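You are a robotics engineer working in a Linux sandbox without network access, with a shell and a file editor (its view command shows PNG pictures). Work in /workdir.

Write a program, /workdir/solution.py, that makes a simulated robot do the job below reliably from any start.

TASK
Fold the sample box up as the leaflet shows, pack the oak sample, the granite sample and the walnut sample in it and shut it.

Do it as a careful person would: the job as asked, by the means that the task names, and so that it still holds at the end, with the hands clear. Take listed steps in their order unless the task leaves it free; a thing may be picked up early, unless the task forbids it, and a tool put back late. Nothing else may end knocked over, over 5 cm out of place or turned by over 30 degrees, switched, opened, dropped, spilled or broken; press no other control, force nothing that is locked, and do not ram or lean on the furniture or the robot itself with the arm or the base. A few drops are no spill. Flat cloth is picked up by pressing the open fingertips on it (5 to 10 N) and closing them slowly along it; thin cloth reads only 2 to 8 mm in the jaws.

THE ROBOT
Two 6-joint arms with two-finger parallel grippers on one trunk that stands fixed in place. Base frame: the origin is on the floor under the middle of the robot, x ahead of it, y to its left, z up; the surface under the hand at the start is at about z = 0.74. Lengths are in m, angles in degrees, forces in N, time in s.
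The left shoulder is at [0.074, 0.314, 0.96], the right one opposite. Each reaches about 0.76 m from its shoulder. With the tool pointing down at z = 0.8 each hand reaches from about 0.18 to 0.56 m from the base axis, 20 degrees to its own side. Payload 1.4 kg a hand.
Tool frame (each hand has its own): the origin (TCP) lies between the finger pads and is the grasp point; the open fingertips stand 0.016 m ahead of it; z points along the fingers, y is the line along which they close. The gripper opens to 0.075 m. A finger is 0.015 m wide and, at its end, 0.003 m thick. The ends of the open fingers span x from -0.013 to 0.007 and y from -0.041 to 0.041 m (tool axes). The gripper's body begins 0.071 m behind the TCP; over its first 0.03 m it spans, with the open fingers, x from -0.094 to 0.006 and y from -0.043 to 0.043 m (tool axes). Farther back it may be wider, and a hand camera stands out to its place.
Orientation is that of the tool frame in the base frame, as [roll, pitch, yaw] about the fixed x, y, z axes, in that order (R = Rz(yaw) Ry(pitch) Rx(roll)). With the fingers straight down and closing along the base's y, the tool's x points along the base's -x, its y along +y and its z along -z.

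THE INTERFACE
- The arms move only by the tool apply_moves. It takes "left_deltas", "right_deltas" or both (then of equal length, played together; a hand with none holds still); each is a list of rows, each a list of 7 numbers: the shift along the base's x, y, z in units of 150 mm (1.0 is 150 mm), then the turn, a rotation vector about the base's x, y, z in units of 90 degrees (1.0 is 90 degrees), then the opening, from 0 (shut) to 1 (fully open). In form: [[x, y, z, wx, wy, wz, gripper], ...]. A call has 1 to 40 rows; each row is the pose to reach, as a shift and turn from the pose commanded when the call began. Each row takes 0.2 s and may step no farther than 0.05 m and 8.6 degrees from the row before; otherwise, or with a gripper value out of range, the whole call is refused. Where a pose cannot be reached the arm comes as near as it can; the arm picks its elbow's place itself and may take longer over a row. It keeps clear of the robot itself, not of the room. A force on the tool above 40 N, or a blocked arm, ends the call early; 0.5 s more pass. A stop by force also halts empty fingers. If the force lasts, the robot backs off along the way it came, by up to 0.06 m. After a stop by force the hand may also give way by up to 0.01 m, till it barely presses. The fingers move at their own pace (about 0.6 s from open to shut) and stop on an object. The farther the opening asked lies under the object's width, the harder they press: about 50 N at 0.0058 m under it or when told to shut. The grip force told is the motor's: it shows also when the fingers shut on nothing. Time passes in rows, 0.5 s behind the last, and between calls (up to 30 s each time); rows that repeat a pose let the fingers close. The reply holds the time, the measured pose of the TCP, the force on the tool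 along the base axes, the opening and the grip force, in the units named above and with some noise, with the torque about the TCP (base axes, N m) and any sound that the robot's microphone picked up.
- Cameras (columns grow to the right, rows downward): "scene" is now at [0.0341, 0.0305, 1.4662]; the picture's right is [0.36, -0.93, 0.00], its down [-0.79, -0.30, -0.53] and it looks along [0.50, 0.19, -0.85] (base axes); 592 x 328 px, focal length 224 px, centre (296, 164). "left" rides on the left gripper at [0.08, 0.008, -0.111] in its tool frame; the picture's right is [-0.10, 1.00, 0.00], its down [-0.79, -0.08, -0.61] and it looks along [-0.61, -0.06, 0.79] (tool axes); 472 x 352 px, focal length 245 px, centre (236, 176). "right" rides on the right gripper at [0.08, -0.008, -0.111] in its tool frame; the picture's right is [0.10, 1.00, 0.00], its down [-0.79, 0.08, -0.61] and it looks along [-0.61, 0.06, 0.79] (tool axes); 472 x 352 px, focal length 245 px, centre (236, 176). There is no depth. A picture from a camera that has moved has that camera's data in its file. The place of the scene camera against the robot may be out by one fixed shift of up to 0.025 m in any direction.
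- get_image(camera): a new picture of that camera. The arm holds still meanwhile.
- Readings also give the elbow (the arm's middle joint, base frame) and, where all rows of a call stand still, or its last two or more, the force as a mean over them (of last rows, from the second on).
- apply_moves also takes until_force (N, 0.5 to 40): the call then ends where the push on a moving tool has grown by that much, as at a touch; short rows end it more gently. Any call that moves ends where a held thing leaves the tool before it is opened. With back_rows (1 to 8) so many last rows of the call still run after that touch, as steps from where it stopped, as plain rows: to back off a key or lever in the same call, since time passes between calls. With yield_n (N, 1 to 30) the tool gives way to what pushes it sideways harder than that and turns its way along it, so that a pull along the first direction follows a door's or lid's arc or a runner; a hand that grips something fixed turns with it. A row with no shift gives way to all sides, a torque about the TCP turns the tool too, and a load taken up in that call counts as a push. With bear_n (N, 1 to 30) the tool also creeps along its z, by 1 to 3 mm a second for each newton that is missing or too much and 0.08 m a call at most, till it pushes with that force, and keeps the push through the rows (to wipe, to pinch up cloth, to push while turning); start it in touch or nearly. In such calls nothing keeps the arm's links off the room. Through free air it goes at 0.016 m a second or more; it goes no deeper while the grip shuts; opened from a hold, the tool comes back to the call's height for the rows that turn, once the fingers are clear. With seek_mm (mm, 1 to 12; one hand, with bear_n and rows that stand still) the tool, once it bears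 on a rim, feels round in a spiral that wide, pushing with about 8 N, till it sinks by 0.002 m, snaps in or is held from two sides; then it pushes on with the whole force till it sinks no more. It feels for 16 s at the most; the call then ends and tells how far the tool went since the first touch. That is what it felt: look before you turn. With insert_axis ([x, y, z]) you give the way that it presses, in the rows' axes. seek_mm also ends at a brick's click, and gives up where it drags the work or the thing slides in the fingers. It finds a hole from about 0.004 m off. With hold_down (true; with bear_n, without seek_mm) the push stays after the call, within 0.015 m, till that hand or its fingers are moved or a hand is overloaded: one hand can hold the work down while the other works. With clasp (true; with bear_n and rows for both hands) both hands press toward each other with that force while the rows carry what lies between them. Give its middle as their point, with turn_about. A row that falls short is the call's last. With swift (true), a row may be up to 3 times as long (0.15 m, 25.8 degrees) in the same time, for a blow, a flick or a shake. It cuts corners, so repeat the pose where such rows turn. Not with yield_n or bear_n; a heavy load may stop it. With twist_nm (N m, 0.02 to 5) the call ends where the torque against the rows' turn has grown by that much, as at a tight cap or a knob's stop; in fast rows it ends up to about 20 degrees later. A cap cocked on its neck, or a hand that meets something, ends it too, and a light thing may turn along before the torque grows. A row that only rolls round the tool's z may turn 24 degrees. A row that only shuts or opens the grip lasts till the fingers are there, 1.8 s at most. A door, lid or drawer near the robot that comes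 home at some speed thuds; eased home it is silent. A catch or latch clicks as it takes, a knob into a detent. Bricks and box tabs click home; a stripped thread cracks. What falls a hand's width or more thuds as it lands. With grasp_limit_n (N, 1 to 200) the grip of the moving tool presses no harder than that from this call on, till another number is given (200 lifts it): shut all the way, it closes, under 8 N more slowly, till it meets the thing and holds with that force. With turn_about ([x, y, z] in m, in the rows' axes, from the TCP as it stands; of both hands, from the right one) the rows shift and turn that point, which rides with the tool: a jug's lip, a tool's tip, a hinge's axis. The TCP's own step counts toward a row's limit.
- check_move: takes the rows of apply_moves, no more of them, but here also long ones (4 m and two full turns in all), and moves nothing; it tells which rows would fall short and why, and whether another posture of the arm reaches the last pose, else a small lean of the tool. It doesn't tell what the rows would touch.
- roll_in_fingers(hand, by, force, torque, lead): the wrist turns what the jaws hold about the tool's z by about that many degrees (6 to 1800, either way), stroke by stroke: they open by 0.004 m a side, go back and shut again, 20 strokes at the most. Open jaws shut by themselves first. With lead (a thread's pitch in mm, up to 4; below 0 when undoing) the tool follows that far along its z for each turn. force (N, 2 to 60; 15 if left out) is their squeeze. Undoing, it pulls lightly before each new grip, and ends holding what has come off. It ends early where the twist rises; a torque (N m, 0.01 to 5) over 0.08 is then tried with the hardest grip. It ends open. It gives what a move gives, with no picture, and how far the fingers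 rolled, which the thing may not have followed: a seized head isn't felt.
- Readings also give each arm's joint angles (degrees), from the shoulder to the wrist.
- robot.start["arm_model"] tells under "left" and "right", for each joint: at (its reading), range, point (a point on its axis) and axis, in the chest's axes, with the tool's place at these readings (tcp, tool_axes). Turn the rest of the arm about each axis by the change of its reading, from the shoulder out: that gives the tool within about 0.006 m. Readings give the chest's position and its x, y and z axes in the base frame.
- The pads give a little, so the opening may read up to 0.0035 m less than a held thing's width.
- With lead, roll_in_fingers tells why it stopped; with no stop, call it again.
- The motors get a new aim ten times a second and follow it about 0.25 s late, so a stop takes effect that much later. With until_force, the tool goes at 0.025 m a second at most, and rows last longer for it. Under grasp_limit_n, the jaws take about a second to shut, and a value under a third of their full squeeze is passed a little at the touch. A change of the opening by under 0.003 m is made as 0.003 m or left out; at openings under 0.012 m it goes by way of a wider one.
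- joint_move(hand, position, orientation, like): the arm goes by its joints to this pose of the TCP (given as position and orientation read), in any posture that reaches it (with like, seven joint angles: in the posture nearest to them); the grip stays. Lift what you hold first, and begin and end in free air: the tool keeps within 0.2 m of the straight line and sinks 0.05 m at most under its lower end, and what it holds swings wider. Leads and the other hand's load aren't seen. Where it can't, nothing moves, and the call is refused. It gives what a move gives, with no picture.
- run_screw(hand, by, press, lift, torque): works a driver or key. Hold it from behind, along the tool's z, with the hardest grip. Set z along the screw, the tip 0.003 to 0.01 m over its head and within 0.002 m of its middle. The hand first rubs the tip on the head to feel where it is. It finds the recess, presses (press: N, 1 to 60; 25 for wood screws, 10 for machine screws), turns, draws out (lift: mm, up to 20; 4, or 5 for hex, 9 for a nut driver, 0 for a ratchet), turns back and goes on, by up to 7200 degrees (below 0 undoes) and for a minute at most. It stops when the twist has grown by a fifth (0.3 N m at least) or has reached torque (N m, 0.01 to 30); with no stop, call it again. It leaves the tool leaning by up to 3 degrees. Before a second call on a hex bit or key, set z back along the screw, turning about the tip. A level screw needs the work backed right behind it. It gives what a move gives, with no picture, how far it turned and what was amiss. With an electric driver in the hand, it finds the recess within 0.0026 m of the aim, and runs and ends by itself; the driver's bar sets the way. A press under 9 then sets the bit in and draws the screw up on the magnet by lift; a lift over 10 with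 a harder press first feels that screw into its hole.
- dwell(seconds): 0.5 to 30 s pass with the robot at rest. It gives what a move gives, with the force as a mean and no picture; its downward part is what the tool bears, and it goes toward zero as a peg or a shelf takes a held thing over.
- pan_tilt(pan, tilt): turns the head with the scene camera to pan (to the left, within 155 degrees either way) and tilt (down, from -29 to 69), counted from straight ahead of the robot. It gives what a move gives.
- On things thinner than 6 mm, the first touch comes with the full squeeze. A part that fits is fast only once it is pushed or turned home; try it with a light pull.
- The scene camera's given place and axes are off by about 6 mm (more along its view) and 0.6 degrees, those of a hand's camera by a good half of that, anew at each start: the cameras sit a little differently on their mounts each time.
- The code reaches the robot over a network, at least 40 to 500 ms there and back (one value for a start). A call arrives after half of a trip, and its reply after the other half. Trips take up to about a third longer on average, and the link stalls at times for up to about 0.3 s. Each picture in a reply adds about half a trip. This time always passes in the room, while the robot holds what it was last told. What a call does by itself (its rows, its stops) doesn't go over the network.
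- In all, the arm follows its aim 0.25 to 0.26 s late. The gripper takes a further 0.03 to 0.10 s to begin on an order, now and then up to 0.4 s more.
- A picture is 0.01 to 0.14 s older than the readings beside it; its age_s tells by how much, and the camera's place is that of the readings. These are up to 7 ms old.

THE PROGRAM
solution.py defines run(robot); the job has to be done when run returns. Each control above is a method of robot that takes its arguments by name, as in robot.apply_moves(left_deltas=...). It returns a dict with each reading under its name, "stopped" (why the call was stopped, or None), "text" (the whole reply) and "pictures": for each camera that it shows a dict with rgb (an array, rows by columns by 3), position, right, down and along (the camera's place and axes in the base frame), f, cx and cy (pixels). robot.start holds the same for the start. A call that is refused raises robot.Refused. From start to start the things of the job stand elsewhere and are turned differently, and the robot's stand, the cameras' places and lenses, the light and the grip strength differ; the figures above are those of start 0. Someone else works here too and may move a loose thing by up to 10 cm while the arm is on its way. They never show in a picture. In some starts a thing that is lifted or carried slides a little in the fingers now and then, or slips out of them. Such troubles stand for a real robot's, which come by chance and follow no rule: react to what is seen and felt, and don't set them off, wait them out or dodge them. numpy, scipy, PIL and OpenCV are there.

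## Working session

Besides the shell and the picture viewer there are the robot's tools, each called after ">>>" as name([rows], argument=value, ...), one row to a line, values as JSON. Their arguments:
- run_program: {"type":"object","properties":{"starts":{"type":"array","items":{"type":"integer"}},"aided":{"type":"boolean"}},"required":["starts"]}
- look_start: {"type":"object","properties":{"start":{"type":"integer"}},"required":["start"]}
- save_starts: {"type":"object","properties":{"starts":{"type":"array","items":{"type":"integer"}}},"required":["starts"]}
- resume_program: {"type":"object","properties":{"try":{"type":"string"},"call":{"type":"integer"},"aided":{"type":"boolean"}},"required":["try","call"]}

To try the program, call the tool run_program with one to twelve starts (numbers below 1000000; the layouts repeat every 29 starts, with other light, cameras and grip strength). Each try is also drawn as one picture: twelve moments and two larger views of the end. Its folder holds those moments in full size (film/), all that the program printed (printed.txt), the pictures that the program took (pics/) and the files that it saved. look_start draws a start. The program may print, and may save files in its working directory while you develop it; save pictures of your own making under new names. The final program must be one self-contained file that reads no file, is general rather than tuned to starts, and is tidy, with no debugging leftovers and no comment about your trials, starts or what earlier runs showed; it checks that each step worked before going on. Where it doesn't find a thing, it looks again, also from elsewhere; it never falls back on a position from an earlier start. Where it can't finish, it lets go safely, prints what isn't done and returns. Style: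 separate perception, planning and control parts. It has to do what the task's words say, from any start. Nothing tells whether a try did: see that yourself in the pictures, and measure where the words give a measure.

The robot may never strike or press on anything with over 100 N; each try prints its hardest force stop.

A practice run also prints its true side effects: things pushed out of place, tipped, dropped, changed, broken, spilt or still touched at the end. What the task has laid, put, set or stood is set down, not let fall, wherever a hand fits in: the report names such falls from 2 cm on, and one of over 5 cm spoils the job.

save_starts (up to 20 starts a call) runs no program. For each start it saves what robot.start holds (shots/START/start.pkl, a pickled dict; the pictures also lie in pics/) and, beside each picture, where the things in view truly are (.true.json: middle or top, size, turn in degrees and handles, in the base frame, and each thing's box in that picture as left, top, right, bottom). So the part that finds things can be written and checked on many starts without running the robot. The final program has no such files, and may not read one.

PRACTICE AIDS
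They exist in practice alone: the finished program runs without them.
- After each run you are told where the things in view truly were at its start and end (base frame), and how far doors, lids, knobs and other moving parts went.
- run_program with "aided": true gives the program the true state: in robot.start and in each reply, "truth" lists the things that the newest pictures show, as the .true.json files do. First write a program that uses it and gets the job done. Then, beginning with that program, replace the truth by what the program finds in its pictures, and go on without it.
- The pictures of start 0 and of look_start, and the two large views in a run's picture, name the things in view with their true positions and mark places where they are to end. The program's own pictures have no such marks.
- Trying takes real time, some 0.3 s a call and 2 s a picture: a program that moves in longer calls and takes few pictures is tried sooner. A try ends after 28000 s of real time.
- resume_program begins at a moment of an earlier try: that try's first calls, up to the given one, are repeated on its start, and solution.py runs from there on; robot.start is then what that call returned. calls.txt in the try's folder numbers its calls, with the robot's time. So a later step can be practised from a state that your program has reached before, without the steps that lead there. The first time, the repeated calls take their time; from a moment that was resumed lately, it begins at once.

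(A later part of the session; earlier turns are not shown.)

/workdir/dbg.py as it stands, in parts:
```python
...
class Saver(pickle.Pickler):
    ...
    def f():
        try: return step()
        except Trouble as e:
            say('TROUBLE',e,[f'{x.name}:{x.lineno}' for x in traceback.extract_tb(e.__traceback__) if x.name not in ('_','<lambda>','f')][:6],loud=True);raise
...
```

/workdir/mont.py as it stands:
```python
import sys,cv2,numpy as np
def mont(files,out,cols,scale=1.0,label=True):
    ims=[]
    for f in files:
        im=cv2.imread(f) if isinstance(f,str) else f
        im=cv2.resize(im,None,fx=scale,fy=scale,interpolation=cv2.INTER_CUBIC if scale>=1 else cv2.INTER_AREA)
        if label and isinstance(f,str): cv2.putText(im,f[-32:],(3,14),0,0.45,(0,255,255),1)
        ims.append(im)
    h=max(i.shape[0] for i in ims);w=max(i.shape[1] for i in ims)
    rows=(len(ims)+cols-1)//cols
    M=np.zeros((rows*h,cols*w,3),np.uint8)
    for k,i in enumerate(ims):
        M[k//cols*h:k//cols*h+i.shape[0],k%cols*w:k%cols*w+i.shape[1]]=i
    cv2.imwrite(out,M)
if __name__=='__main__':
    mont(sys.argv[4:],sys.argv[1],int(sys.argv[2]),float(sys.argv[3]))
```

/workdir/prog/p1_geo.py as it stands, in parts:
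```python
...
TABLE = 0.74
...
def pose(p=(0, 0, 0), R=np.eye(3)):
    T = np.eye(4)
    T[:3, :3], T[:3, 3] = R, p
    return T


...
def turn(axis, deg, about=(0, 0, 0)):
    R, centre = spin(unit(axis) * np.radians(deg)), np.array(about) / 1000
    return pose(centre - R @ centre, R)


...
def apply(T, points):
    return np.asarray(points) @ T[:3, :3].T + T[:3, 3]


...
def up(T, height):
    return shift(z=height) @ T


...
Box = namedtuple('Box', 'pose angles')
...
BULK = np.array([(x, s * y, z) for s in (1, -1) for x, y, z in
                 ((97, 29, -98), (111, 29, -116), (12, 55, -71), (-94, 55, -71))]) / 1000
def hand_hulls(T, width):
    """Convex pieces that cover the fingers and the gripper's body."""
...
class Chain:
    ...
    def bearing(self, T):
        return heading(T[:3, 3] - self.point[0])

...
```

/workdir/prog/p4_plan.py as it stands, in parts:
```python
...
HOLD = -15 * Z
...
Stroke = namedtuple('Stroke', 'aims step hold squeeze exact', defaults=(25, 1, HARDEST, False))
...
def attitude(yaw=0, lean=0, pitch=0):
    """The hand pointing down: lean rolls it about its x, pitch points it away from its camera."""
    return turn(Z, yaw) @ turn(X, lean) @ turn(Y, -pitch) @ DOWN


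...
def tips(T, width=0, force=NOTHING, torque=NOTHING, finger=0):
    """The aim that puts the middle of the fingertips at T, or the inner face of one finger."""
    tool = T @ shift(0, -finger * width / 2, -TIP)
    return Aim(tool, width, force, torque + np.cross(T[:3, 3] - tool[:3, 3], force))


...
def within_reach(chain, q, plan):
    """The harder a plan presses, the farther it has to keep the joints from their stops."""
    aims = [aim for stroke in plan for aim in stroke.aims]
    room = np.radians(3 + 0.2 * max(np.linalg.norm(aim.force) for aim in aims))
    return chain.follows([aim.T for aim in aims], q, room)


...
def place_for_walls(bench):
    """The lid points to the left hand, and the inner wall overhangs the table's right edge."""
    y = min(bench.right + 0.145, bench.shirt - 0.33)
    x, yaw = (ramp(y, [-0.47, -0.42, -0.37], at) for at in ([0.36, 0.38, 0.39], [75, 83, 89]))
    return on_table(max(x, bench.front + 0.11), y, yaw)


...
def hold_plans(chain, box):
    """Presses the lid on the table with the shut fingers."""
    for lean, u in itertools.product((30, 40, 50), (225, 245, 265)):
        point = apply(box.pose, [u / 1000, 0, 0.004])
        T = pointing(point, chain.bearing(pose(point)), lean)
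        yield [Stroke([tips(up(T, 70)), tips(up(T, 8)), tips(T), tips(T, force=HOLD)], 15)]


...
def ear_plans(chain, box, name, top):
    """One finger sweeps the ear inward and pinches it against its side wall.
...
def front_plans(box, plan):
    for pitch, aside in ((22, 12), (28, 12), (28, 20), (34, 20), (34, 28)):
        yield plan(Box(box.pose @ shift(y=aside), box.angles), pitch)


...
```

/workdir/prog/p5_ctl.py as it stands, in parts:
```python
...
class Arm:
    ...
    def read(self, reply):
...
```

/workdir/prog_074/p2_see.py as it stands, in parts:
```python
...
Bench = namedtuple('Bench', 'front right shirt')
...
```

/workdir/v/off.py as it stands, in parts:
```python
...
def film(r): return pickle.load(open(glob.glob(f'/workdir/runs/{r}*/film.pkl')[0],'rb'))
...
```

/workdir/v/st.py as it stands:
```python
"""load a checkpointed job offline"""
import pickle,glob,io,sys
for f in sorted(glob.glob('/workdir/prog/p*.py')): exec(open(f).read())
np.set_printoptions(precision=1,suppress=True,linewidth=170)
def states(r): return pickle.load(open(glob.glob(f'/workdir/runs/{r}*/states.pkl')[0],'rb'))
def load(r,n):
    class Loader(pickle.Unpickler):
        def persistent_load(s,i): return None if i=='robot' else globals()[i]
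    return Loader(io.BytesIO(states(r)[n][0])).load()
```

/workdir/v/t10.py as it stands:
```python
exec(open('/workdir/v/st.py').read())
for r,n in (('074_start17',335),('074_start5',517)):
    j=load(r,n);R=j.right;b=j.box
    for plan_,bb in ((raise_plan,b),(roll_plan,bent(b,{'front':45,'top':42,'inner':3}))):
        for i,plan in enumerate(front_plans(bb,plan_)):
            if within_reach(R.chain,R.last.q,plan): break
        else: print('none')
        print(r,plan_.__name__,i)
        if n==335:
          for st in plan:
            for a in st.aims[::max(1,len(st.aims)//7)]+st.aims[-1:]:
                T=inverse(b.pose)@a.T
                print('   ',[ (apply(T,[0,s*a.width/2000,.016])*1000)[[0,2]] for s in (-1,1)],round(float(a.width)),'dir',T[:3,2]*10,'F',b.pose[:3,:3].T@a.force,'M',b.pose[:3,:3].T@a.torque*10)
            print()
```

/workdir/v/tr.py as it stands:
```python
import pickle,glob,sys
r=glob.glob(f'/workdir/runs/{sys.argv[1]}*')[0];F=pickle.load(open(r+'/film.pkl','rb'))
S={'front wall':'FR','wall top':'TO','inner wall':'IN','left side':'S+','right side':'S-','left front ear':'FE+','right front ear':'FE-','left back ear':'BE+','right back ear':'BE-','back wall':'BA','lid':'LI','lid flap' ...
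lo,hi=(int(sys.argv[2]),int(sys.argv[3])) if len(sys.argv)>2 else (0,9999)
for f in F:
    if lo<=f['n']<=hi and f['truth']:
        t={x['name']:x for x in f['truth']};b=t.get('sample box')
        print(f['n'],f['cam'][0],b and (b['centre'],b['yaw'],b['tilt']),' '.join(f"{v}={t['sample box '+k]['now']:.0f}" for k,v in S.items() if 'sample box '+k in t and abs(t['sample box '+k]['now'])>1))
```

>>> resume_program(try="074_start17", call=335, aided=true)

```text
start 17: the program ran to its end; ended at 1225 s after 409 calls; force stops 0; side effects: none; picture: runs/079_start17/film.png
truly, at the start (base frame, m): sample box middle [0.45, -0.129, 0.741], turned -120.0 degrees; oak sample middle [0.626, 0.289, 0.758], turned 178.0 degrees; sample box inside top [0.452, -0.13, 0.743], turned -120.0 degrees; granite sample middle [0.622, 0.183, 0.758], turned 178.0 degrees; walnut sample middle [0.619, 0.077, 0.758], turned 178.0 degrees; sample box wall top middle [0.339, -0.064, 0.741], turned to -0.0 degrees (shut 90.0, open 0.0); sample box front wall middle [0.363, -0.078, 0.741], turned to -0.0 degrees (shut 90.0, open 0.0); sample box inner wall middle [0.315, -0.05, 0.741], turned to -0.0 degrees (shut 90.0, open 0.0); sample box right front ear middle [0.298, -0.186, 0.741], turned to -0.0 degrees (shut 90.0, open 0.0); sample box right side middle [0.387, -0.238, 0.741], turned to 0.0 degrees (shut 90.0, open 0.0); sample box left front ear middle [0.426, 0.031, 0.741], turned to -0.0 degrees (shut 90.0, open 0.0); orange work t-shirt middle [0.437, 0.223, 0.751], its own corners (two of the hem, then the upper outer ends) [[0.391, 0.38, 0.749], [0.483, 0.38, 0.75], [0.537, 0.278, 0.75], [0.336, 0.278, 0.75]], the middle of its top edge [0.437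, 0.406, 0.742], 28% lying open; sample box left side middle [0.514, -0.02, 0.741], turned to 0.0 degrees (shut 90.0, open 0.0); sample box back wall middle [0.538, -0.18, 0.741], turned to -0.0 degrees (shut 90.0, open 0.0); sample box right back ear middle [0.474, -0.289, 0.741], turned to 0.0 degrees (shut 90.0, open 0.0); sample box left back ear middle [0.601, -0.071, 0.741], turned to 0.0 degrees (shut 90.0, open 0.0)
truly, at the end (base frame, m): sample box middle [0.366, -0.164, 0.741], turned 0.0 degrees; oak sample middle [0.626, 0.289, 0.758], turned 178.0 degrees; sample box inside top [0.366, -0.162, 0.743], turned 0.0 degrees; granite sample middle [0.622, 0.183, 0.758], turned 178.0 degrees; walnut sample middle [0.619, 0.077, 0.758], turned 178.0 degrees; sample box lid flap middle [0.365, 0.067, 0.874], turned to 60.4 degrees (shut 90.0, open 0.0); orange work t-shirt middle [0.437, 0.223, 0.751], its own corners (two of the hem, then the upper outer ends) [[0.391, 0.38, 0.749], [0.483, 0.38, 0.75], [0.537, 0.278, 0.75], [0.336, 0.278, 0.75]], the middle of its top edge [0.437, 0.406, 0.742], 28% lying open; sample box wall top middle [0.366, -0.237, 0.791], turned to 88.1 degrees (shut 90.0, open 0.0); sample box front wall middle [0.366, -0.24, 0.766], turned to 89.4 degrees (shut 90.0, open 0.0); sample box inner wall middle [0.366, -0.233, 0.767], turned to 91.0 degrees (shut 90.0, open 0.0); sample box left lid wing middle [0.269, 0.002, 0.829], turned to 90.9 degrees (shut 90.0, open 0.0); sample box lid middle [0.365, 0.011, 0.812], turned to -0.3 degrees (shut 90.0, open 0.0); sample box left side middle [0.264, -0.164, 0.766], turned to 89.7 degrees (shut 90.0, open 0.0); sample box right lid wing middle [0.462, 0.003, 0.829], turned to 90.9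 degrees (shut 90.0, open 0.0); sample box right side middle [0.467, -0.163, 0.766], turned to 90.4 degrees (shut 90.0, open 0.0); sample box left back ear middle [0.292, -0.089, 0.766], turned to 86.2 degrees (shut 90.0, open 0.0)
truly, parts that move: sample box wall top turns from 90 (shut) to 0 (open) degrees: -0 at the start, -0.9 to 98.5 on the way, 88.1 at the end; sample box front wall turns from 90 (shut) to 0 (open) degrees: -0 at the start, -0.1 to 109.7 on the way, 89.4 at the end; sample box inner wall turns from 90 (shut) to 0 (open) degrees: -0 at the start, -1 to 107.9 on the way, 91 at the end; sample box right front ear turns from 90 (shut) to 0 (open) degrees: -0 at the start, -0 to 145.6 on the way, 99.8 at the end; sample box right side turns from 90 (shut) to 0 (open) degrees: 0 at the start, 0 to 91.6 on the way, 90.4 at the end; sample box left front ear turns from 90 (shut) to 0 (open) degrees: -0 at the start, -0 to 144.7 on the way, 99.8 at the end; sample box left side turns from 90 (shut) to 0 (open) degrees: 0 at the start, 0 to 91.3 on the way, 89.7 at the end; sample box back wall turns from 90 (shut) to 0 (open) degrees: -0 at the start, -1.6 to 90.5 on the way, 35.9 at the end
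[343] says: stopped in row 13 (right hand): the held thing left the tool; the commanded pose is now the measured one
[344] says: stopped in row 2 (right hand): the held thing left the tool; the commanded pose is now the measured one
[437] says: heard: click, click
[744] DONE
4@335 5@431 6@450 7@506 8@529 9@711 1022s
```

```bash
cd /workdir; cat runs/079_start17/log.txt | grep -v track | cut -c1-170
```

```text
[335] STEP 4 rolling over the front wall 0s
[338]   hover 141 0.78 [-1.3 -0.9  0.2]
[340]     r tip [-134    6   -4] err [ 5  3 -1] [ 1 -1 -1] F [-6 -1 -2] w75/75  FE-=88
[342]     r tip [-90   7  35] err [ 7  7 -3] [ 1 -1 -1] F [-3  1  3] w30/30  FR=53 TO=9 IN=8 LI=2
[343] says: stopped in row 13 (right hand): the held thing left the tool; the commanded pose is now the measured one
[344] says: stopped in row 2 (right hand): the held thing left the tool; the commanded pose is now the measured one
[346]     r tip [-96   8  27] err [16 -2 -6] [-1 -4  1] F [9 1 8] w14/13  FR=110 TO=15 IN=6 LI=-0 S+=58 FE+=145 S-=59 FE-=146
[348]     r tip [-114   11   38] err [ 0  1 -1] [0 0 0] F [ 2  0 -3] w35/35  FR=67 TO=6 IN=2 S+=67 FE+=86 S-=68 FE-=88
[350]     r tip [-115   11  119] err [ 0  0 -1] [0 0 0] F [ 1  1 -3] w35/35  FR=59
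[356] look at 0.391 -0.294 90 off [-2.7 -0.4] -0.1 t0 TO -0/6 S- 81/68 BE- -12/-8
[359]   hover 139 0.78 [-2.  -2.   0.4]
[361]     r tip [-107    1   79] err [ 2 -1 -1] [0 0 0] F [0 1 1] w28/30  BE+=-8
[363]     r tip [-83  -8  41] err [13  6 -2] [ 1 -3  0] F [-1  0  2] w28/30  FR=62
[365]     r tip [-114   10   32] err [-1  1 -1] [0 0 0] F [ 4 -1  6] w13/13  FR=36 TO=87 IN=10
[367]     r tip [-115    9   38] err [ 1  0 -1] [0 0 0] F [ 1  0 -2] w35/35  FR=46 TO=45 IN=1
[369]     r tip [-115   10  118] err [ 0  1 -2] [0 0 0] F [ 0  0 -4] w35/35 
[375] look at 0.393 -0.294 90 off [-1.2 -1.4] -0.1 t0
[378]   hover 117 0.79 [-1.1 -0.1  0. ]
[380]     r tip [-175    3   63] err [-2 -2  1] [0 0 0] F [ 0 -1  3] w60/60 
[381]     before r tip [-72   8  62] err [ 6  3 -1] [ 0 -1  1] F [-3 -4  1] w56/56
[385]     r tip [-81   2  62] err [-2 -3 -1] [-1  1  0] F [-3 -3  0] w56/56  TO=57 S+=72 FE+=103 S-=73
[386]     before r tip [-66   3  55] err [-4 -2  3] [-1  1  0] F [-2  4  8] w44/44
[389]     r tip [-64   5  53] err [-2  0  0] [0 0 0] F [-4  0 10] w43/44  TO=65 IN=6 S+=79 FE+=120 S-=79
[390]     before r tip [-60   5  48] err [ 4 -7 36] [-2 -2  0] F [-3  4 32] w32/31
[394]     r tip [-70   6  69] err [-5 -6  2] [-1  1  0] F [-2 -5 -2] w52/52  TO=60 IN=4 S+=83 S-=83
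[400] look at 0.396 -0.294 90 off [ 1.5 -1.1] 0.4 t0 FR 61/46 TO 41/45 IN 39/1 FE+ 86/86 S- 72/83
[403]   hover 74 0.52 [-1.9  2.4 -0.6]
[405]     r tip [-151    9   74] err [1 0 2] [0 0 0] F [1 1 2] w60/60  FR=60
[406]     before r tip [-79   9  49] err [-3  1  5] [ 0 -1 -1] F [-8  0  9] w60/60
[409]     r tip [-78  10  45] err [-2  2  1] [ 0  0 -1] F [-8  2 14] w60/60  FR=91 TO=65 IN=14 S+=84 S-=84
[410]     before r tip [-70   9  43] err [-6  1  7] [ 0  0 -1] F [-5  4 13] w42/41
[414]     r tip [-63   7  21] err [  1  -2 -14] [0 1 0] F [3 6 4] w42/41  TO=98 IN=32 S+=91 S-=91
[415]     before r tip [-62   9  13] err [ 3 -6  1] [-2  0  0] F [0 0 7] w31/31
[417]     r tip [-63  15   8] err [ 2  0 -4] [0 0 0] F [ 0 -2  7] w31/31  IN=53
[419]     r tip [-73  14   8] err [ 2 -1 -4] [-1 -1  1] F [0 2 1] w8/0  TO=72 IN=108 BA=-2 S+=88 S-=88
[421]     r tip [-75  13   7] err [ 0 -2  2] [ 0 -1  1] F [0 1 3] w9/0  FR=90 TO=79 IN=101
[423]     r tip [-75  15   5] err [0 0 0] [0 0 1] F [-1  0  1] w70/70  IN=100
[425]     r tip [-75  24  64] err [ 0  0 -1] [0 0 0] F [ 0 -2 -3] w70/70 
[431] look at 0.400 -0.297 91 off [-0.4 -3.4] 0.2 t0 TO 90/80 IN 90/100
[431] STEP 5 locking the front wall 232s
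[434]   hover 199 0.87 [ 0.7  1.7 -0.7]
[436]     r tip [-73   3  55] err [-1  0  1] [0 0 0] F [ 1 -1  1] w0/0 
[437] says: heard: click, click
[438]     r tip [-72   5  51] err [ 0  2 -3] [0 0 0] F [ 0 -1  9] w0/0 
[440]     r tip [-71   5  50] err [ 0  2 -4] [0 0 0] F [-1 -1 16] w0/0  TO=81 IN=98 BA=-0
[442]     r tip [-71   5  47] err [ 1  3 -7] [0 0 0] F [ 0  1 25] w0/0  TO=88 IN=91
[444]     r tip [-72   5  94] err [-1  2  0] [0 0 0] F [ 0 -1 -1] w0/0 
[450] look at 0.400 -0.296 91 off [-0.3 -2.8] 0.1 t0
[450] STEP 6 folding in the back ears 275s
[455]   hover 130 0.74 [ 1.9  0.3 -0.2]
[457]     r tip [  31 -101   23] err [0 0 1] [0 0 0] F [ 0 -1  2] w49/50 
[459]     r tip [  31 -100   21] err [-1  1 -1] [0 0 0] F [ 0 -1  2] w2/0 
[461]     r tip [ 46 -93  22] err [-1  0 -1] [0 0 0] F [-2  7  0] w2/0  S-=90
[463]     r tip [ 47 -95  22] err [ 0 -2  0] [0 0 0] F [0 0 1] w50/50 
[465]     r tip [ 46 -91  79] err [-1  1 -3] [0 0 0] F [ 0  0 -1] w50/50 
[471] look at 0.390 -0.277 89 off [-0.7 -3.5] -0.5 t0
[474]   hover 88 0.89 [ 1.6  1.1 -0.1]
[476]     l tip [230   6   1] err [ 3  5 -3] [ 1 -1  0] F [ 1  2 16] w0/0 
[479]   hover 50 0.82 [ 2.3  1.3 -0.2]
[481]     r tip [135 138  45] err [10  6 19] [ 2 -3  1] F [-6  5 22] w3/4 
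[483]     r tip [37 95 27] err [-7  0  0] [0 1 0] F [ 3 -2 -1] w18/19  BE+=162
[485]     r tip [88 90 75] err [-3  1 -2] [0 0 0] F [ 0  0 -2] w45/45  BE+=88
[491] look at 0.391 -0.275 88 off [-0.3 -2.4] -0.5 t0
[494]   hover 60 0.95 [ 2.7 -1.8  0.3]
[496]     r tip [ 124 -130   27] err [ 0  2 -1] [0 0 0] F [ 0 -1  2] w4/4 
[498]     r tip [ 35 -93  24] err [-9  2 -3] [1 1 0] F [-1  6  0] w19/19  S-=92 BE-=161
[500]     r tip [ 89 -90  70] err [-3 -1 -7] [1 1 0] F [ 0 -1 -2] w45/45  BE-=87
[506] look at 0.391 -0.275 88 off [-0.5 -2. ] -0.6 t0
[506] STEP 7 folding up the back wall 396s
[511]   hover 195 0.86 [-0.3  0.3 -0. ]
[513]     r tip [  -9 -102   16] err [ 2 -1  0] [0 0 0] F [-1  0  2] w40/40 
[515]     r tip [  -9 -102   16] err [ 2 -1  0] [0 0 0] F [-2 -1  2] w2/0 
[517]     r tip [141 -82  93] err [-1 -3  5] [-1  2  1] F [-7  3  4] w2/0  BA=90 LI=4 BE+=90 BE-=90
[519]     r tip [  24 -104   71] err [ 4 -3  2] [-1 -1  0] F [ 2 -5  1] w2/0  BA=40 LI=-0 BE+=87 BE-=88
[521]     r tip [  21 -102   70] err [ 1 -1  1] [0 0 0] F [0 0 0] w30/30 
[523]     r tip [ 26 -99 126] err [ 1  2 -2] [1 0 0] F [ 0  0 -2] w30/30 
[529] look at 0.393 -0.268 88 off [-0.  -1.4] -0.1 t39
[529] STEP 8 folding the wings and the tuck flap 450s
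[529] pinch ('wing', 1) 0->50 anchor 27
[532]   hover 46 0.74 [3.1 0.8 0.2]
[534]     r tip [212 115  -1] err [ 1  5 -2] [1 0 0] F [ 0  1 27] w74/75 
[536]     r tip [211 108   0] err [ 0  3 -1] [1 0 0] F [-1  9 25] w65/55  BA=38
[538]     r tip [210 108  65] err [-1  0 -1] [0 0 0] F [ 3 -2 -3] w75/75  W+=20
[544] look at 0.393 -0.268 88 off [ 0.8 -1.2] -0.3 t38
[544] pinch ('wing', 1) 19->132 anchor 32
[547]   hover 52 0.84 [2.5 2.5 0.1]
[549]     r tip [210 109   0] err [ 0  3 -3] [1 0 0] F [ 0  1 26] w75/75 
[551]     r tip [210 103   1] err [ 0  0 -2] [0 0 0] F [ 1  8 26] w71/58 
[553]     r tip [209 100  74] err [-1 -1 -1] [0 0 0] F [-1  0 -3] w75/75  W+=71
[559] look at 0.393 -0.268 88 off [ 0.5 -1.2] -0.3 t38
[559] pinch ('wing', 1) 70->166 anchor 56
[562]   hover 56 0.86 [2.  1.2 0.4]
[564]     r tip [189  86  -1] err [-1  5 -4] [1 0 0] F [ 0  0 25] w75/75 
[566]     r tip [188  74   0] err [-1 -4 -3] [-1  1  0] F [-1  7 25] w60/59  W+=83
[569]     r tip [188  80  64] err [-1  0  0] [0 0 0] F [-1  0 -2] w75/75  W+=86
[575] look at 0.393 -0.267 88 off [ 0.8 -0.6] -0.4 t38
[575] pinch ('wing', 1) 86->166 anchor 67
[578]   hover 60 0.90 [1.6 1.4 0.5]
[580]     r tip [210  75  -1] err [ 1  4 -4] [1 0 0] F [ 0 -1 25] w75/75 
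[582]     r tip [210  67   1] err [ 1 -2 -2] [1 0 0] F [-3  9 25] w68/59  W+=104
[584]     r tip [208  69  59] err [-1 -2  1] [0 1 0] F [-1 -1 -2] w73/75  W+=91
[590] look at 0.393 -0.267 88 off [ 0.5 -0.8] -0.4 t38
[590] pinch ('wing', -1) 0->50 anchor 27
[593]   hover 62 0.86 [ 1.7 -1.5  0.2]
[595]     r tip [ 197 -109   -3] err [ 1  0 -6] [0 1 0] F [ 2 -3 25] w74/75 
[597]     r tip [ 200 -104   -1] err [ 3  1 -3] [0 0 0] F [ 2 -5 18] w64/55 
[599]     r tip [ 196 -109   69] err [-1 -2  1] [0 0 1] F [-3  4 -2] w75/75  W-=19
[605] look at 0.395 -0.266 88 off [0.3 0.9] -0.3 t38 W- 9/19
[605] pinch ('wing', -1) 0->50 anchor 27
[608]   hover 55 0.77 [ 1.3 -2.3  0. ]
[610]     r tip [ 195 -108   -3] err [ 0  2 -5] [-1  2  0] F [ 1  2 24] w74/75 
[612]     r tip [ 199 -106   -1] err [ 3  0 -3] [-1  1  1] F [ 0 -6 19] w58/55  W-=20
[614]     r tip [ 195 -109   65] err [-1  0 -2] [0 1 1] F [ 0  1 -2] w74/75  W-=29
[620] look at 0.397 -0.267 88 off [0.1 0.6] -0.3 t37
[620] pinch ('wing', -1) 30->133 anchor 35
[623]   hover 60 0.90 [ 0.7 -2.3 -0. ]
[625]     r tip [ 190 -101   -2] err [ 2  0 -5] [0 0 0] F [ 0 -1 25] w75/75 
[627]     r tip [193 -97  -1] err [ 4  3 -4] [1 0 0] F [-1 -1 19] w68/59 
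[629]     r tip [ 190 -104   70] err [ 1 -4  0] [0 0 0] F [ 3 -2 -2] w75/75  W-=65
[635] look at 0.398 -0.267 88 off [1.3 0.3] -0.3 t37
[635] pinch ('wing', -1) 65->166 anchor 53
[638]   hover 53 0.82 [ 0.3 -0.8  0. ]
[640]     r tip [212 -82  -2] err [ 3  0 -5] [ 0 -1  0] F [ 0  2 25] w75/75 
[642]     r tip [214 -72  -1] err [ 6  8 -4] [ 2 -1  0] F [-3  2 20] w60/59  W-=78
[645]     r tip [208 -81  62] err [-1  0 -2] [0 0 0] F [ 3 -5 -2] w75/75  W-=86
[651] look at 0.397 -0.268 87 off [ 1.1 -0.8] -0.5 t37
[651] pinch ('wing', -1) 88->166 anchor 67
[654]   hover 60 0.87 [ 0.1 -0.5  0.1]
[656]     r tip [211 -66  -1] err [ 2  1 -4] [0 0 0] F [ 1  0 25] w75/75 
[658]     r tip [213 -58  -2] err [ 4  6 -5] [ 1 -1  1] F [ 3 -8 22] w67/58  W-=105
[660]     r tip [205 -67  58] err [-3  1  0] [0 0 0] F [ 1  0 -2] w73/75  W-=91
[666] look at 0.398 -0.267 88 off [ 1.4 -0.7] -0.5 t37
[666] pinch tuck 0->50 anchor 26
[669]   hover 81 0.81 [1.6 1.2 0.3]
[671]     r tip [284  34  -1] err [ 2  1 -2] [ 0 -1  0] F [-4  2 25] w75/75 
[673]     r tip [278  33  -2] err [ 0  0 -3] [1 0 0] F [ 6  0 22] w65/55 
[675]     r tip [281  33  67] err [0 0 0] [0 0 0] F [-1  2 -3] w75/75  BA=37 TU=20
[681] look at 0.398 -0.266 88 off [0.8 1.9] -0.4 t37
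[681] pinch tuck 18->120 anchor 31
[684]   hover 71 0.75 [1.4 1.5 0.4]
[686]     r tip [277  36  -1] err [ 0  2 -4] [0 0 0] F [ 2 -3 26] w75/75 
[688]     r tip [270  35  -1] err [-4  1 -4] [0 1 0] F [ 6 -1 24] w67/58 
[690]     r tip [273  34  72] err [ 0  0 -2] [0 0 0] F [-1  0 -2] w75/75  TU=37
[696] look at 0.400 -0.288 88 off [1.4 0.9] -0.2 t36
[696] pinch tuck 35->120 anchor 37
[699]   hover 94 0.90 [0.7 1.7 0.3]
[701]     r tip [272  34   0] err [ 1  1 -3] [0 0 0] F [ 0  1 27] w75/75 
[703]     r tip [259  35  -2] err [-9  1 -5] [1 1 0] F [ 8 -1 25] w58/59  TU=56
[705]     r tip [270  33  64] err [ 0 -1 -2] [0 0 0] F [-1  2 -2] w75/75  TU=60
[711] look at 0.400 -0.286 88 off [1.3 2.6] -0.1 t36 FE- 84/88
[711] STEP 9 setting the box out for packing 967s
[714]   hover 209 0.72 [-1.5  0.5 -0.1]
[716]     r tip [  13 -104   65] err [ 0 -3  1] [0 0 0] F [ 1 -1  2] w38/40 
[718]     r tip [  12 -104   64] err [-1 -3  0] [0 0 0] F [ 1 -3  2] w2/0  BE-=86
[720]     r tip [  -8 -105   32] err [ 0 -4  2] [-1  0  0] F [-1  0  1] w2/0 
[722]     r tip [116 -50  16] err [-1 -3  0] [0 0 0] F [0 0 3] w2/0 
[724]     r tip [117 -50  16] err [ 1 -2  0] [0 0 0] F [0 0 1] w30/30 
[726]     r tip [ 85 -51  67] err [ 3 -3  1] [ 0 -1  0] F [ 0  0 -2] w30/30 
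[732] look at 0.353 -0.165 90 off [-0.5 -0.7] 0.2 t0 FR 84/89
[744] DONE
[744] {'check_move': [71, 25.0], 'apply_moves': [181, 897.2], 'get_image': [157, 78.3]}
```

```bash
cd /workdir; python3 - <<'P'
import cv2,pickle,numpy as np
from mont import mont
ims=[]
for r,ns in (('078',(340,342,344)),('079',(340,342,346))):
    F={f['n']:f for f in pickle.load(open(f'runs/{r}_start17/film.pkl','rb'))}
    for n in ns:
        i=F[n]['raw']['rgb'][:,:,::-1][70:230,260:440]
        ims.append((255*(i/255.)**0.7).astype('u1').copy())
mont(ims,'v/a.png',3,3.2)
P
python3 v/tr.py 079 338 350; python3 v/t10.py | head -36
```

```text
338 r ([0.405, -0.274, 0.742], -1.0, 0) FE+=86 FE-=88 BE+=-10
340 s ([0.405, -0.274, 0.742], -1.0, 0) S+=80 FE+=86 FE-=88
342 s ([0.405, -0.274, 0.75], -1.0, 5) FR=53 TO=9 IN=8 S+=81 S-=81 FE+=86 FE-=88 LI=2
346 s ([0.407, -0.293, 0.741], 0.0, 0) FR=110 TO=15 IN=6 S+=58 S-=59 FE+=145 FE-=146
348 s ([0.407, -0.293, 0.742], 0.0, 0) FR=67 TO=6 IN=2 S+=67 S-=68 FE+=86 FE-=88
350 s ([0.407, -0.293, 0.742], 0.0, 0) FR=59 TO=6 IN=1 S+=67 FE+=86 FE-=88
074_start17 raise_plan 0
    [array([-188.5,   52.8]), array([-118.9,   80.9])] 75 dir [ 3.5 -3.7 -8.6] F [0. 0. 0.] M [0. 0. 0.]
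    [array([-188.5,  -17.2]), array([-118.9,   10.9])] 75 dir [ 3.5 -3.7 -8.6] F [0. 0. 0.] M [0. 0. 0.]
    [array([-173.5,  -17.2]), array([-103.9,   10.9])] 75 dir [ 3.5 -3.7 -8.6] F [0. 0. 0.] M [0. 0. 0.]
    [array([-173.5,  -17.2]), array([-103.9,   10.9])] 75 dir [ 3.5 -3.7 -8.6] F [ 5.5 -0.  -0. ] M [ 0.  -1.5  0.3]
    [array([-173.5,  -17.2]), array([-103.9,   10.9])] 75 dir [ 3.5 -3.7 -8.6] F [ 5.5 -0.  -0. ] M [ 0.  -1.5  0.3]

    [array([-173.5,  -17.2]), array([-103.9,   10.9])] 75 dir [ 3.5 -3.7 -8.6] F [ 5.5 -0.  -0. ] M [ 0.  -1.5  0.3]
    [array([-172.4,   -0.6]), array([-104.1,   26.9])] 74 dir [ 3.5 -3.7 -8.6] F [ 5.3  0.  -0.6] M [ 0.  -1.7  0.3]
    [array([-168.5,   15.5]), array([-108.9,   39.5])] 64 dir [ 3.5 -3.7 -8.6] F [ 5.1 -0.  -1.2] M [ 0.1 -1.6  0.3]
    [array([-162.1,   30.7]), array([-111.1,   51.3])] 55 dir [ 3.5 -3.7 -8.6] F [ 4.9 -0.  -1.8] M [ 0.1 -1.5  0.3]
    [array([-153.2,   44.6]), array([-110.9,   61.7])] 46 dir [ 3.5 -3.7 -8.6] F [ 4.3 -0.  -2.1] M [ 0.1 -1.3  0.3]
    [array([-144.4,   55. ]), array([-110.8,   68.6])] 36 dir [ 3.5 -3.7 -8.6] F [ 3.6  0.  -1.6] M [ 0.1 -0.9  0.2]
    [array([-135.1,   63.7]), array([-107.3,   74.9])] 30 dir [ 3.5 -3.7 -8.6] F [ 3.1 -0.  -1. ] M [ 0.1 -0.7  0.2]
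    [array([-124.9,   71.1]), array([-97.1,  82.4])] 30 dir [ 3.5 -3.7 -8.6] F [ 2.8 -0.  -0.5] M [ 0.  -0.6  0.2]
    [array([-115.1,   76.6]), array([-86.5,  85.6])] 30 dir [ 2.8 -3.5 -8.9] F [ 2.8 -0.  -0.1] M [ 0.  -0.5  0.2]
    [array([-113.6,   77.4]), array([-83.6,  79.5])] 30 dir [ 0.7 -1.9 -9.8] F [2.4 0.  0.5] M [-0.  -0.3  0.1]
    [array([-110.7,   36.3]), array([-80.8,  38.3])] 30 dir [ 0.7 -1.9 -9.8] F [ 2.9  0.  -1.4] M [ 0.  -0.7  0.1]

    [array([-106.6,   42.3]), array([-85.,  41.])] 22 dir [-0.6 -1.3 -9.9] F [2.1 0.  0.8] M [-0.   1.5  0. ]
    [array([-88.9,  48.4]), array([-75.4,  41.6])] 15 dir [-4.5 -0.5 -8.9] F [0.6 0.  0. ] M [-0.   2.8  0. ]
    [array([-86.4,  49.3]), array([-76.4,  41.5])] 13 dir [-6.2 -0.3 -7.9] F [0. 0. 0.] M [-0.   2.8  0. ]
    [array([-90.5,  50.9]), array([-80.6,  41.3])] 14 dir [-6.9 -0.3 -7.2] F [-1.1  0.  -0.2] M [ 0.   2.9 -0. ]
    [array([-100.3,   49.7]), array([-90.1,  39.1])] 15 dir [-7.2 -0.3 -6.9] F [-2.6  0.  -1.1] M [ 0.   2.9 -0. ]
    [array([-108.7,   45.8]), array([-98.8,  34.7])] 15 dir [-7.4 -0.3 -6.7] F [-3.7  0.  -2.7] M [ 0.   2.8 -0. ]
    [array([-115. ,   38.5]), array([-106.2,   28.4])] 13 dir [-7.5 -0.3 -6.6] F [-3.7  0.  -4.4] M [ 0.   2.5 -0. ]
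    [array([-115. ,   38.5]), array([-106.2,   28.4])] 13 dir [-7.5 -0.3 -6.6] F [-3.7  0.  -4.4] M [ 0.   2.5 -0. ]

    [array([-118.2,   34.5]), array([-105.2,   29.4])] 14 dir [-3.6 -0.6 -9.3] F [-1.5  0.  -1.7] M [ 0.   1.2 -0. ]
    [array([-122.1,   33.2]), array([-102.1,   32.5])] 20 dir [-0.3 -1.3 -9.9] F [0. 0. 0.] M [0. 0. 0.]
    [array([-130.9,   40.2]), array([-95.9,  39. ])] 35 dir [-0.3 -1.3 -9.9] F [0. 0. 0.] M [0. 0. 0.]
    [array([-130.9,   40.2]), array([-95.9,  39. ])] 35 dir [-0.3 -1.3 -9.9] F [0. 0. 0.] M [0. 0. 0.]

    [array([-130.9,  120.2]), array([-95.9, 119. ])] 35 dir [-0.3 -1.3 -9.9] F [0. 0. 0.] M [0. 0. 0.]
    [array([-130.9,  120.2]), array([-95.9, 119. ])] 35 dir [-0.3 -1.3 -9.9] F [0. 0. 0.] M [0. 0. 0.]
```

View /workdir/v/a.png

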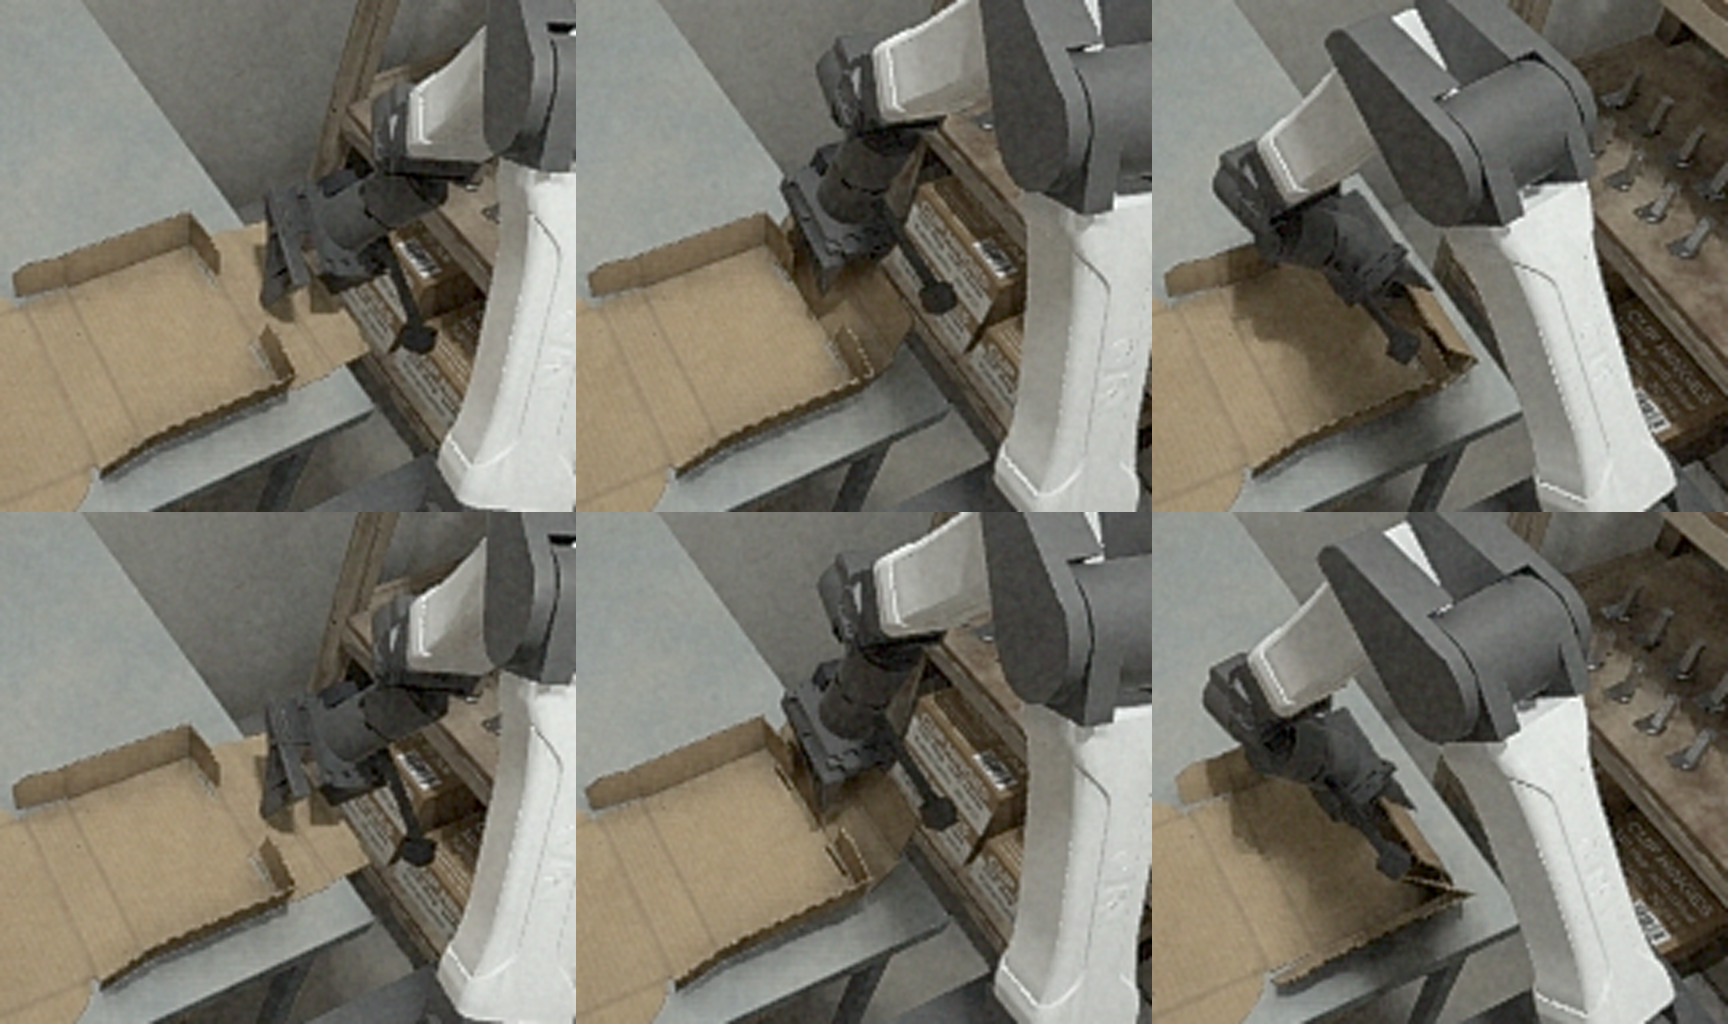

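```bash
cd /workdir; cat > v/t11.py <<'P'
exec(open('/workdir/v/st.py').read())
from scipy.optimize import nnls
j=load('079_start17',529);R,L=j.right,j.left
def dist(A,B):
    Dm=(A[:,None]-B[None]).reshape(-1,3)*1000
    w,_=nnls(np.r_[Dm.T,1e3*np.ones((1,len(Dm)))],np.r_[0,0,0,1e3]);return np.linalg.norm(Dm.T@w)
CAM=np.array(list(itertools.product((60,111),(-29,29),(-98,-150))))/1000
WR=np.array(list(itertools.product((-80,-8),(-36,36),(-100,-250))))/1000
def hulls(a): return hand_hulls(a.T,a.width)+[apply(a.T,CAM),apply(a.T,WR)]
def gap(a,plan):
    H=hulls(a);return min((round(dist(A,B)),i,k) for st in plan for b in st.aims[::3]+st.aims[-1:] for i,A in enumerate(H) for k,B in enumerate(hulls(b)))
def first(arm,plans):
    for p in plans:
        if within_reach(arm.chain,arm.last.q,p): return p
if __name__=='__main__':
  for sh in (-.134,-.083,-.034,.066):
    be=Bench(.2,sh-.483,sh);b=Box(place_for_walls(be),{('side',1):89,('side',-1):89,('back ear',1):-9,('back ear',-1):-9})
    ears=[first(R,ear_plans(R.chain,b,('back ear',s),160)) for s in (1,-1)]
    for (lean,u),p in zip(itertools.product((30,40,50),(225,245,265)),hold_plans(L.chain,b)):
        if within_reach(L.chain,L.last.q,p): print(sh,lean,u,[gap(p[0].aims[-1],e) for e in ears])
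P
python3 v/t11.py
```

```text
-0.134 30 245 [(0, 5, 1), (40, 4, 4)]
-0.134 30 265 [(0, 5, 3), (53, 4, 4)]
-0.134 40 225 [(0, 5, 1), (45, 4, 4)]
-0.134 40 245 [(0, 5, 1), (58, 4, 4)]
-0.134 40 265 [(0, 5, 4), (71, 4, 4)]
-0.134 50 225 [(0, 5, 1), (63, 4, 4)]
-0.134 50 245 [(0, 5, 4), (76, 4, 4)]
-0.134 50 265 [(10, 5, 4), (89, 4, 4)]
-0.083 30 225 [(0, 5, 1), (25, 4, 4)]
-0.083 30 245 [(0, 5, 1), (39, 4, 4)]
-0.083 30 265 [(0, 5, 4), (54, 4, 4)]
-0.083 40 225 [(0, 5, 1), (43, 4, 4)]
-0.083 40 245 [(0, 5, 3), (58, 4, 4)]
-0.083 40 265 [(4, 5, 4), (72, 4, 4)]
-0.083 50 225 [(0, 5, 4), (61, 4, 4)]
-0.083 50 245 [(7, 5, 4), (76, 4, 4)]
-0.083 50 265 [(20, 5, 4), (90, 4, 4)]
-0.034 30 225 [(0, 5, 1), (23, 4, 4)]
-0.034 30 245 [(0, 5, 1), (39, 4, 4)]
-0.034 30 265 [(0, 5, 4), (54, 4, 4)]
-0.034 40 225 [(0, 5, 1), (41, 4, 4)]
-0.034 40 245 [(0, 5, 4), (57, 4, 4)]
-0.034 40 265 [(12, 5, 4), (72, 4, 4)]
-0.034 50 225 [(2, 5, 4), (59, 4, 4)]
-0.034 50 245 [(14, 5, 4), (75, 4, 4)]
-0.034 50 265 [(28, 5, 4), (90, 4, 4)]
0.066 30 225 [(0, 5, 1), (26, 4, 4)]
0.066 30 245 [(0, 5, 1), (40, 4, 4)]
0.066 30 265 [(0, 5, 3), (53, 4, 4)]
0.066 40 225 [(0, 5, 1), (44, 4, 4)]
0.066 40 245 [(0, 5, 1), (58, 4, 4)]
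0.066 40 265 [(0, 5, 4), (71, 4, 4)]
0.066 50 225 [(0, 5, 1), (62, 4, 4)]
0.066 50 245 [(1, 5, 4), (76, 4, 4)]
0.066 50 265 [(14, 5, 4), (89, 4, 4)]
```

```bash
cd /workdir; cat > v/t12.py <<'P'
exec(open('/workdir/v/t11.py').read().replace("__name__=='__main__'","0"))
for sh in (-.134,-.034,.066):
    be=Bench(.2,sh-.483,sh);b=Box(place_for_walls(be),{('side',1):89,('side',-1):89,('back ear',1):-9,('back ear',-1):-9})
    ears=[first(R,ear_plans(R.chain,b,('back ear',s),160)) for s in (1,-1)]+[first(R,front_plans(b,raise_plan))]
    for flip,lean,u,v in itertools.product((90,-90),(40,50),(225,250),(0,-35)):
        point=apply(b.pose,[u/1000,v/1000,.004]);T=pose(point)@turn(Z,L.chain.bearing(pose(point)))@turn(Y,-lean)@attitude(flip)
        p=[Stroke([tips(up(T,70)),tips(T,force=HOLD)])]
        if within_reach(L.chain,L.last.q,p): print(sh,flip,lean,u,v,[gap(p[0].aims[-1],e)[0] for e in ears])
P
python3 v/t12.py
```

```text
-0.134 90 40 225 0 [0, 45, 126]
-0.134 90 40 225 -35 [0, 19, 110]
-0.134 90 40 250 0 [0, 62, 144]
-0.134 90 40 250 -35 [0, 36, 121]
-0.134 90 50 225 0 [0, 63, 138]
-0.134 90 50 225 -35 [0, 38, 129]
-0.134 90 50 250 0 [0, 80, 158]
-0.134 90 50 250 -35 [0, 53, 140]
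-0.134 -90 40 225 0 [0, 46, 100]
-0.134 -90 40 225 -35 [0, 19, 80]
-0.134 -90 40 250 0 [0, 62, 111]
-0.134 -90 40 250 -35 [0, 34, 96]
-0.134 -90 50 225 0 [0, 64, 115]
-0.134 -90 50 225 -35 [0, 38, 97]
-0.134 -90 50 250 0 [0, 80, 126]
-0.134 -90 50 250 -35 [0, 53, 111]
-0.034 90 40 225 0 [0, 41, 129]
-0.034 90 40 225 -35 [0, 19, 123]
-0.034 90 40 250 0 [0, 60, 149]
-0.034 90 40 250 -35 [0, 38, 136]
-0.034 90 50 225 0 [2, 59, 142]
-0.034 90 50 225 -35 [0, 38, 140]
-0.034 90 50 250 0 [17, 79, 162]
-0.034 90 50 250 -35 [13, 56, 155]
-0.034 -90 40 225 0 [0, 44, 111]
-0.034 -90 40 225 -35 [0, 19, 92]
-0.034 -90 40 250 0 [0, 60, 123]
-0.034 -90 40 250 -35 [0, 37, 107]
-0.034 -90 50 225 0 [0, 61, 126]
-0.034 -90 50 225 -35 [0, 38, 107]
-0.034 -90 50 250 0 [0, 79, 139]
-0.034 -90 50 250 -35 [0, 56, 122]
0.066 90 40 225 0 [0, 44, 127]
0.066 90 40 225 -35 [0, 19, 112]
0.066 90 40 250 0 [0, 61, 147]
0.066 90 40 250 -35 [0, 36, 124]
0.066 90 50 225 0 [0, 62, 139]
0.066 90 50 225 -35 [0, 38, 132]
0.066 90 50 250 0 [4, 79, 159]
0.066 90 50 250 -35 [0, 54, 143]
0.066 -90 40 225 0 [0, 46, 103]
0.066 -90 40 225 -35 [0, 19, 83]
0.066 -90 40 250 0 [0, 61, 114]
0.066 -90 40 250 -35 [0, 35, 98]
0.066 -90 50 225 0 [0, 63, 118]
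0.066 -90 50 225 -35 [0, 38, 99]
0.066 -90 50 250 0 [0, 79, 129]
0.066 -90 50 250 -35 [0, 53, 112]
```

```bash
cd /workdir; cat > v/t12.py <<'P'
exec(open('/workdir/v/t11.py').read().replace("__name__=='__main__'","0"))
res={}
for sh in (-.134,-.083,-.034,.066):
    be=Bench(.2,sh-.483,sh);b=Box(place_for_walls(be),{('side',1):89,('side',-1):89,('back ear',1):-9,('back ear',-1):-9})
    ears=[first(R,ear_plans(R.chain,b,('back ear',s),160)) for s in (1,-1)]
    ears=[[Stroke(e[0].aims[:1]),Stroke(e[0].aims[1:]),Stroke(e[1].aims[:7])] for e in ears]
    for flip,lean,u,v,db in itertools.product((90,-90,0,45,135,-45),(30,40),(240,260),(0,-30),(0,-20,-40)):
        point=apply(b.pose,[u/1000,v/1000,.004]);T=pose(point)@turn(Z,L.chain.bearing(pose(point))+db)@turn(Y,-lean)@attitude(flip)
        p=[Stroke([tips(up(T,70)),tips(T,force=HOLD)])];a=p[0].aims[-1]
        low=(apply(a.T,BULK)[:,2].min()-TABLE)*1000
        ok=low>28 and within_reach(L.chain,L.last.q,p)
        res.setdefault((flip,lean,u,v,db,round(low)),[]).append(min(gap(a,e)[0] for e in ears) if ok else -1)
for k,v in sorted(res.items(),key=lambda kv:-sum(kv[1]))[:24]: print(k,v)
print()
for k,v in sorted(res.items(),key=lambda kv:-kv[1][0])[:10]: print(k,v)
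P
time python3 v/t12.py
```

```text
(90, 40, 260, 0, -40, 35) [-1, 54, 50, 57]
(90, 40, 260, 0, -20, 35) [29, 41, 50, 33]
(90, 40, 260, -30, -40, 35) [-1, 52, 50, 52]
(45, 40, 260, -30, 0, 34) [29, 34, 34, 30]
(45, 40, 260, 0, 0, 34) [26, 31, 34, 28]
(45, 40, 260, 0, -20, 34) [31, 28, 26, 30]
(90, 40, 260, -30, -20, 35) [-1, 37, 45, 28]
(90, 40, 240, 0, -40, 35) [-1, 33, 28, 36]
(-45, 40, 260, -30, -40, 34) [-1, 31, 32, 29]
(-45, 40, 260, 0, -40, 34) [21, 23, 23, 22]
(90, 40, 240, 0, -20, 35) [12, 24, 33, 17]
(45, 40, 260, -30, -20, 34) [-1, 25, 23, 28]
(-45, 40, 260, -30, -20, 34) [15, 20, 23, 16]
(90, 30, 260, 0, -20, 52) [-1, 24, 32, 17]
(45, 40, 260, 0, -40, 34) [-1, 24, 24, 24]
(0, 40, 260, -30, -40, 29) [-1, 23, 26, 22]
(90, 30, 260, 0, -40, 52) [-1, -1, 32, 39]
(90, 30, 260, -30, -40, 52) [-1, -1, 32, 34]
(0, 40, 260, -30, -20, 29) [-1, 21, 20, 22]
(90, 40, 240, -30, -40, 35) [-1, -1, 30, 33]
(90, 40, 240, -30, -20, 35) [-1, 20, 28, 12]
(90, 30, 260, -30, -20, 52) [-1, 20, 27, 12]
(0, 40, 260, -30, 0, 29) [-1, 20, 21, 18]
(0, 40, 260, 0, -40, 29) [-1, 19, 23, 15]

(45, 40, 260, 0, -20, 34) [31, 28, 26, 30]
(90, 40, 260, 0, -20, 35) [29, 41, 50, 33]
(45, 40, 260, -30, 0, 34) [29, 34, 34, 30]
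(45, 40, 260, 0, 0, 34) [26, 31, 34, 28]
(-45, 40, 260, 0, -40, 34) [21, 23, 23, 22]
(-45, 40, 260, -30, -20, 34) [15, 20, 23, 16]
(90, 40, 240, 0, -20, 35) [12, 24, 33, 17]
(-45, 40, 260, 0, -20, 34) [11, 15, 17, 12]
(45, 40, 240, 0, 0, 34) [10, 14, 17, 12]
(-90, 40, 260, 0, -20, 35) [2, 9, 15, 4]
real	0m14.401s
user	0m14.183s
sys	0m0.370s
```

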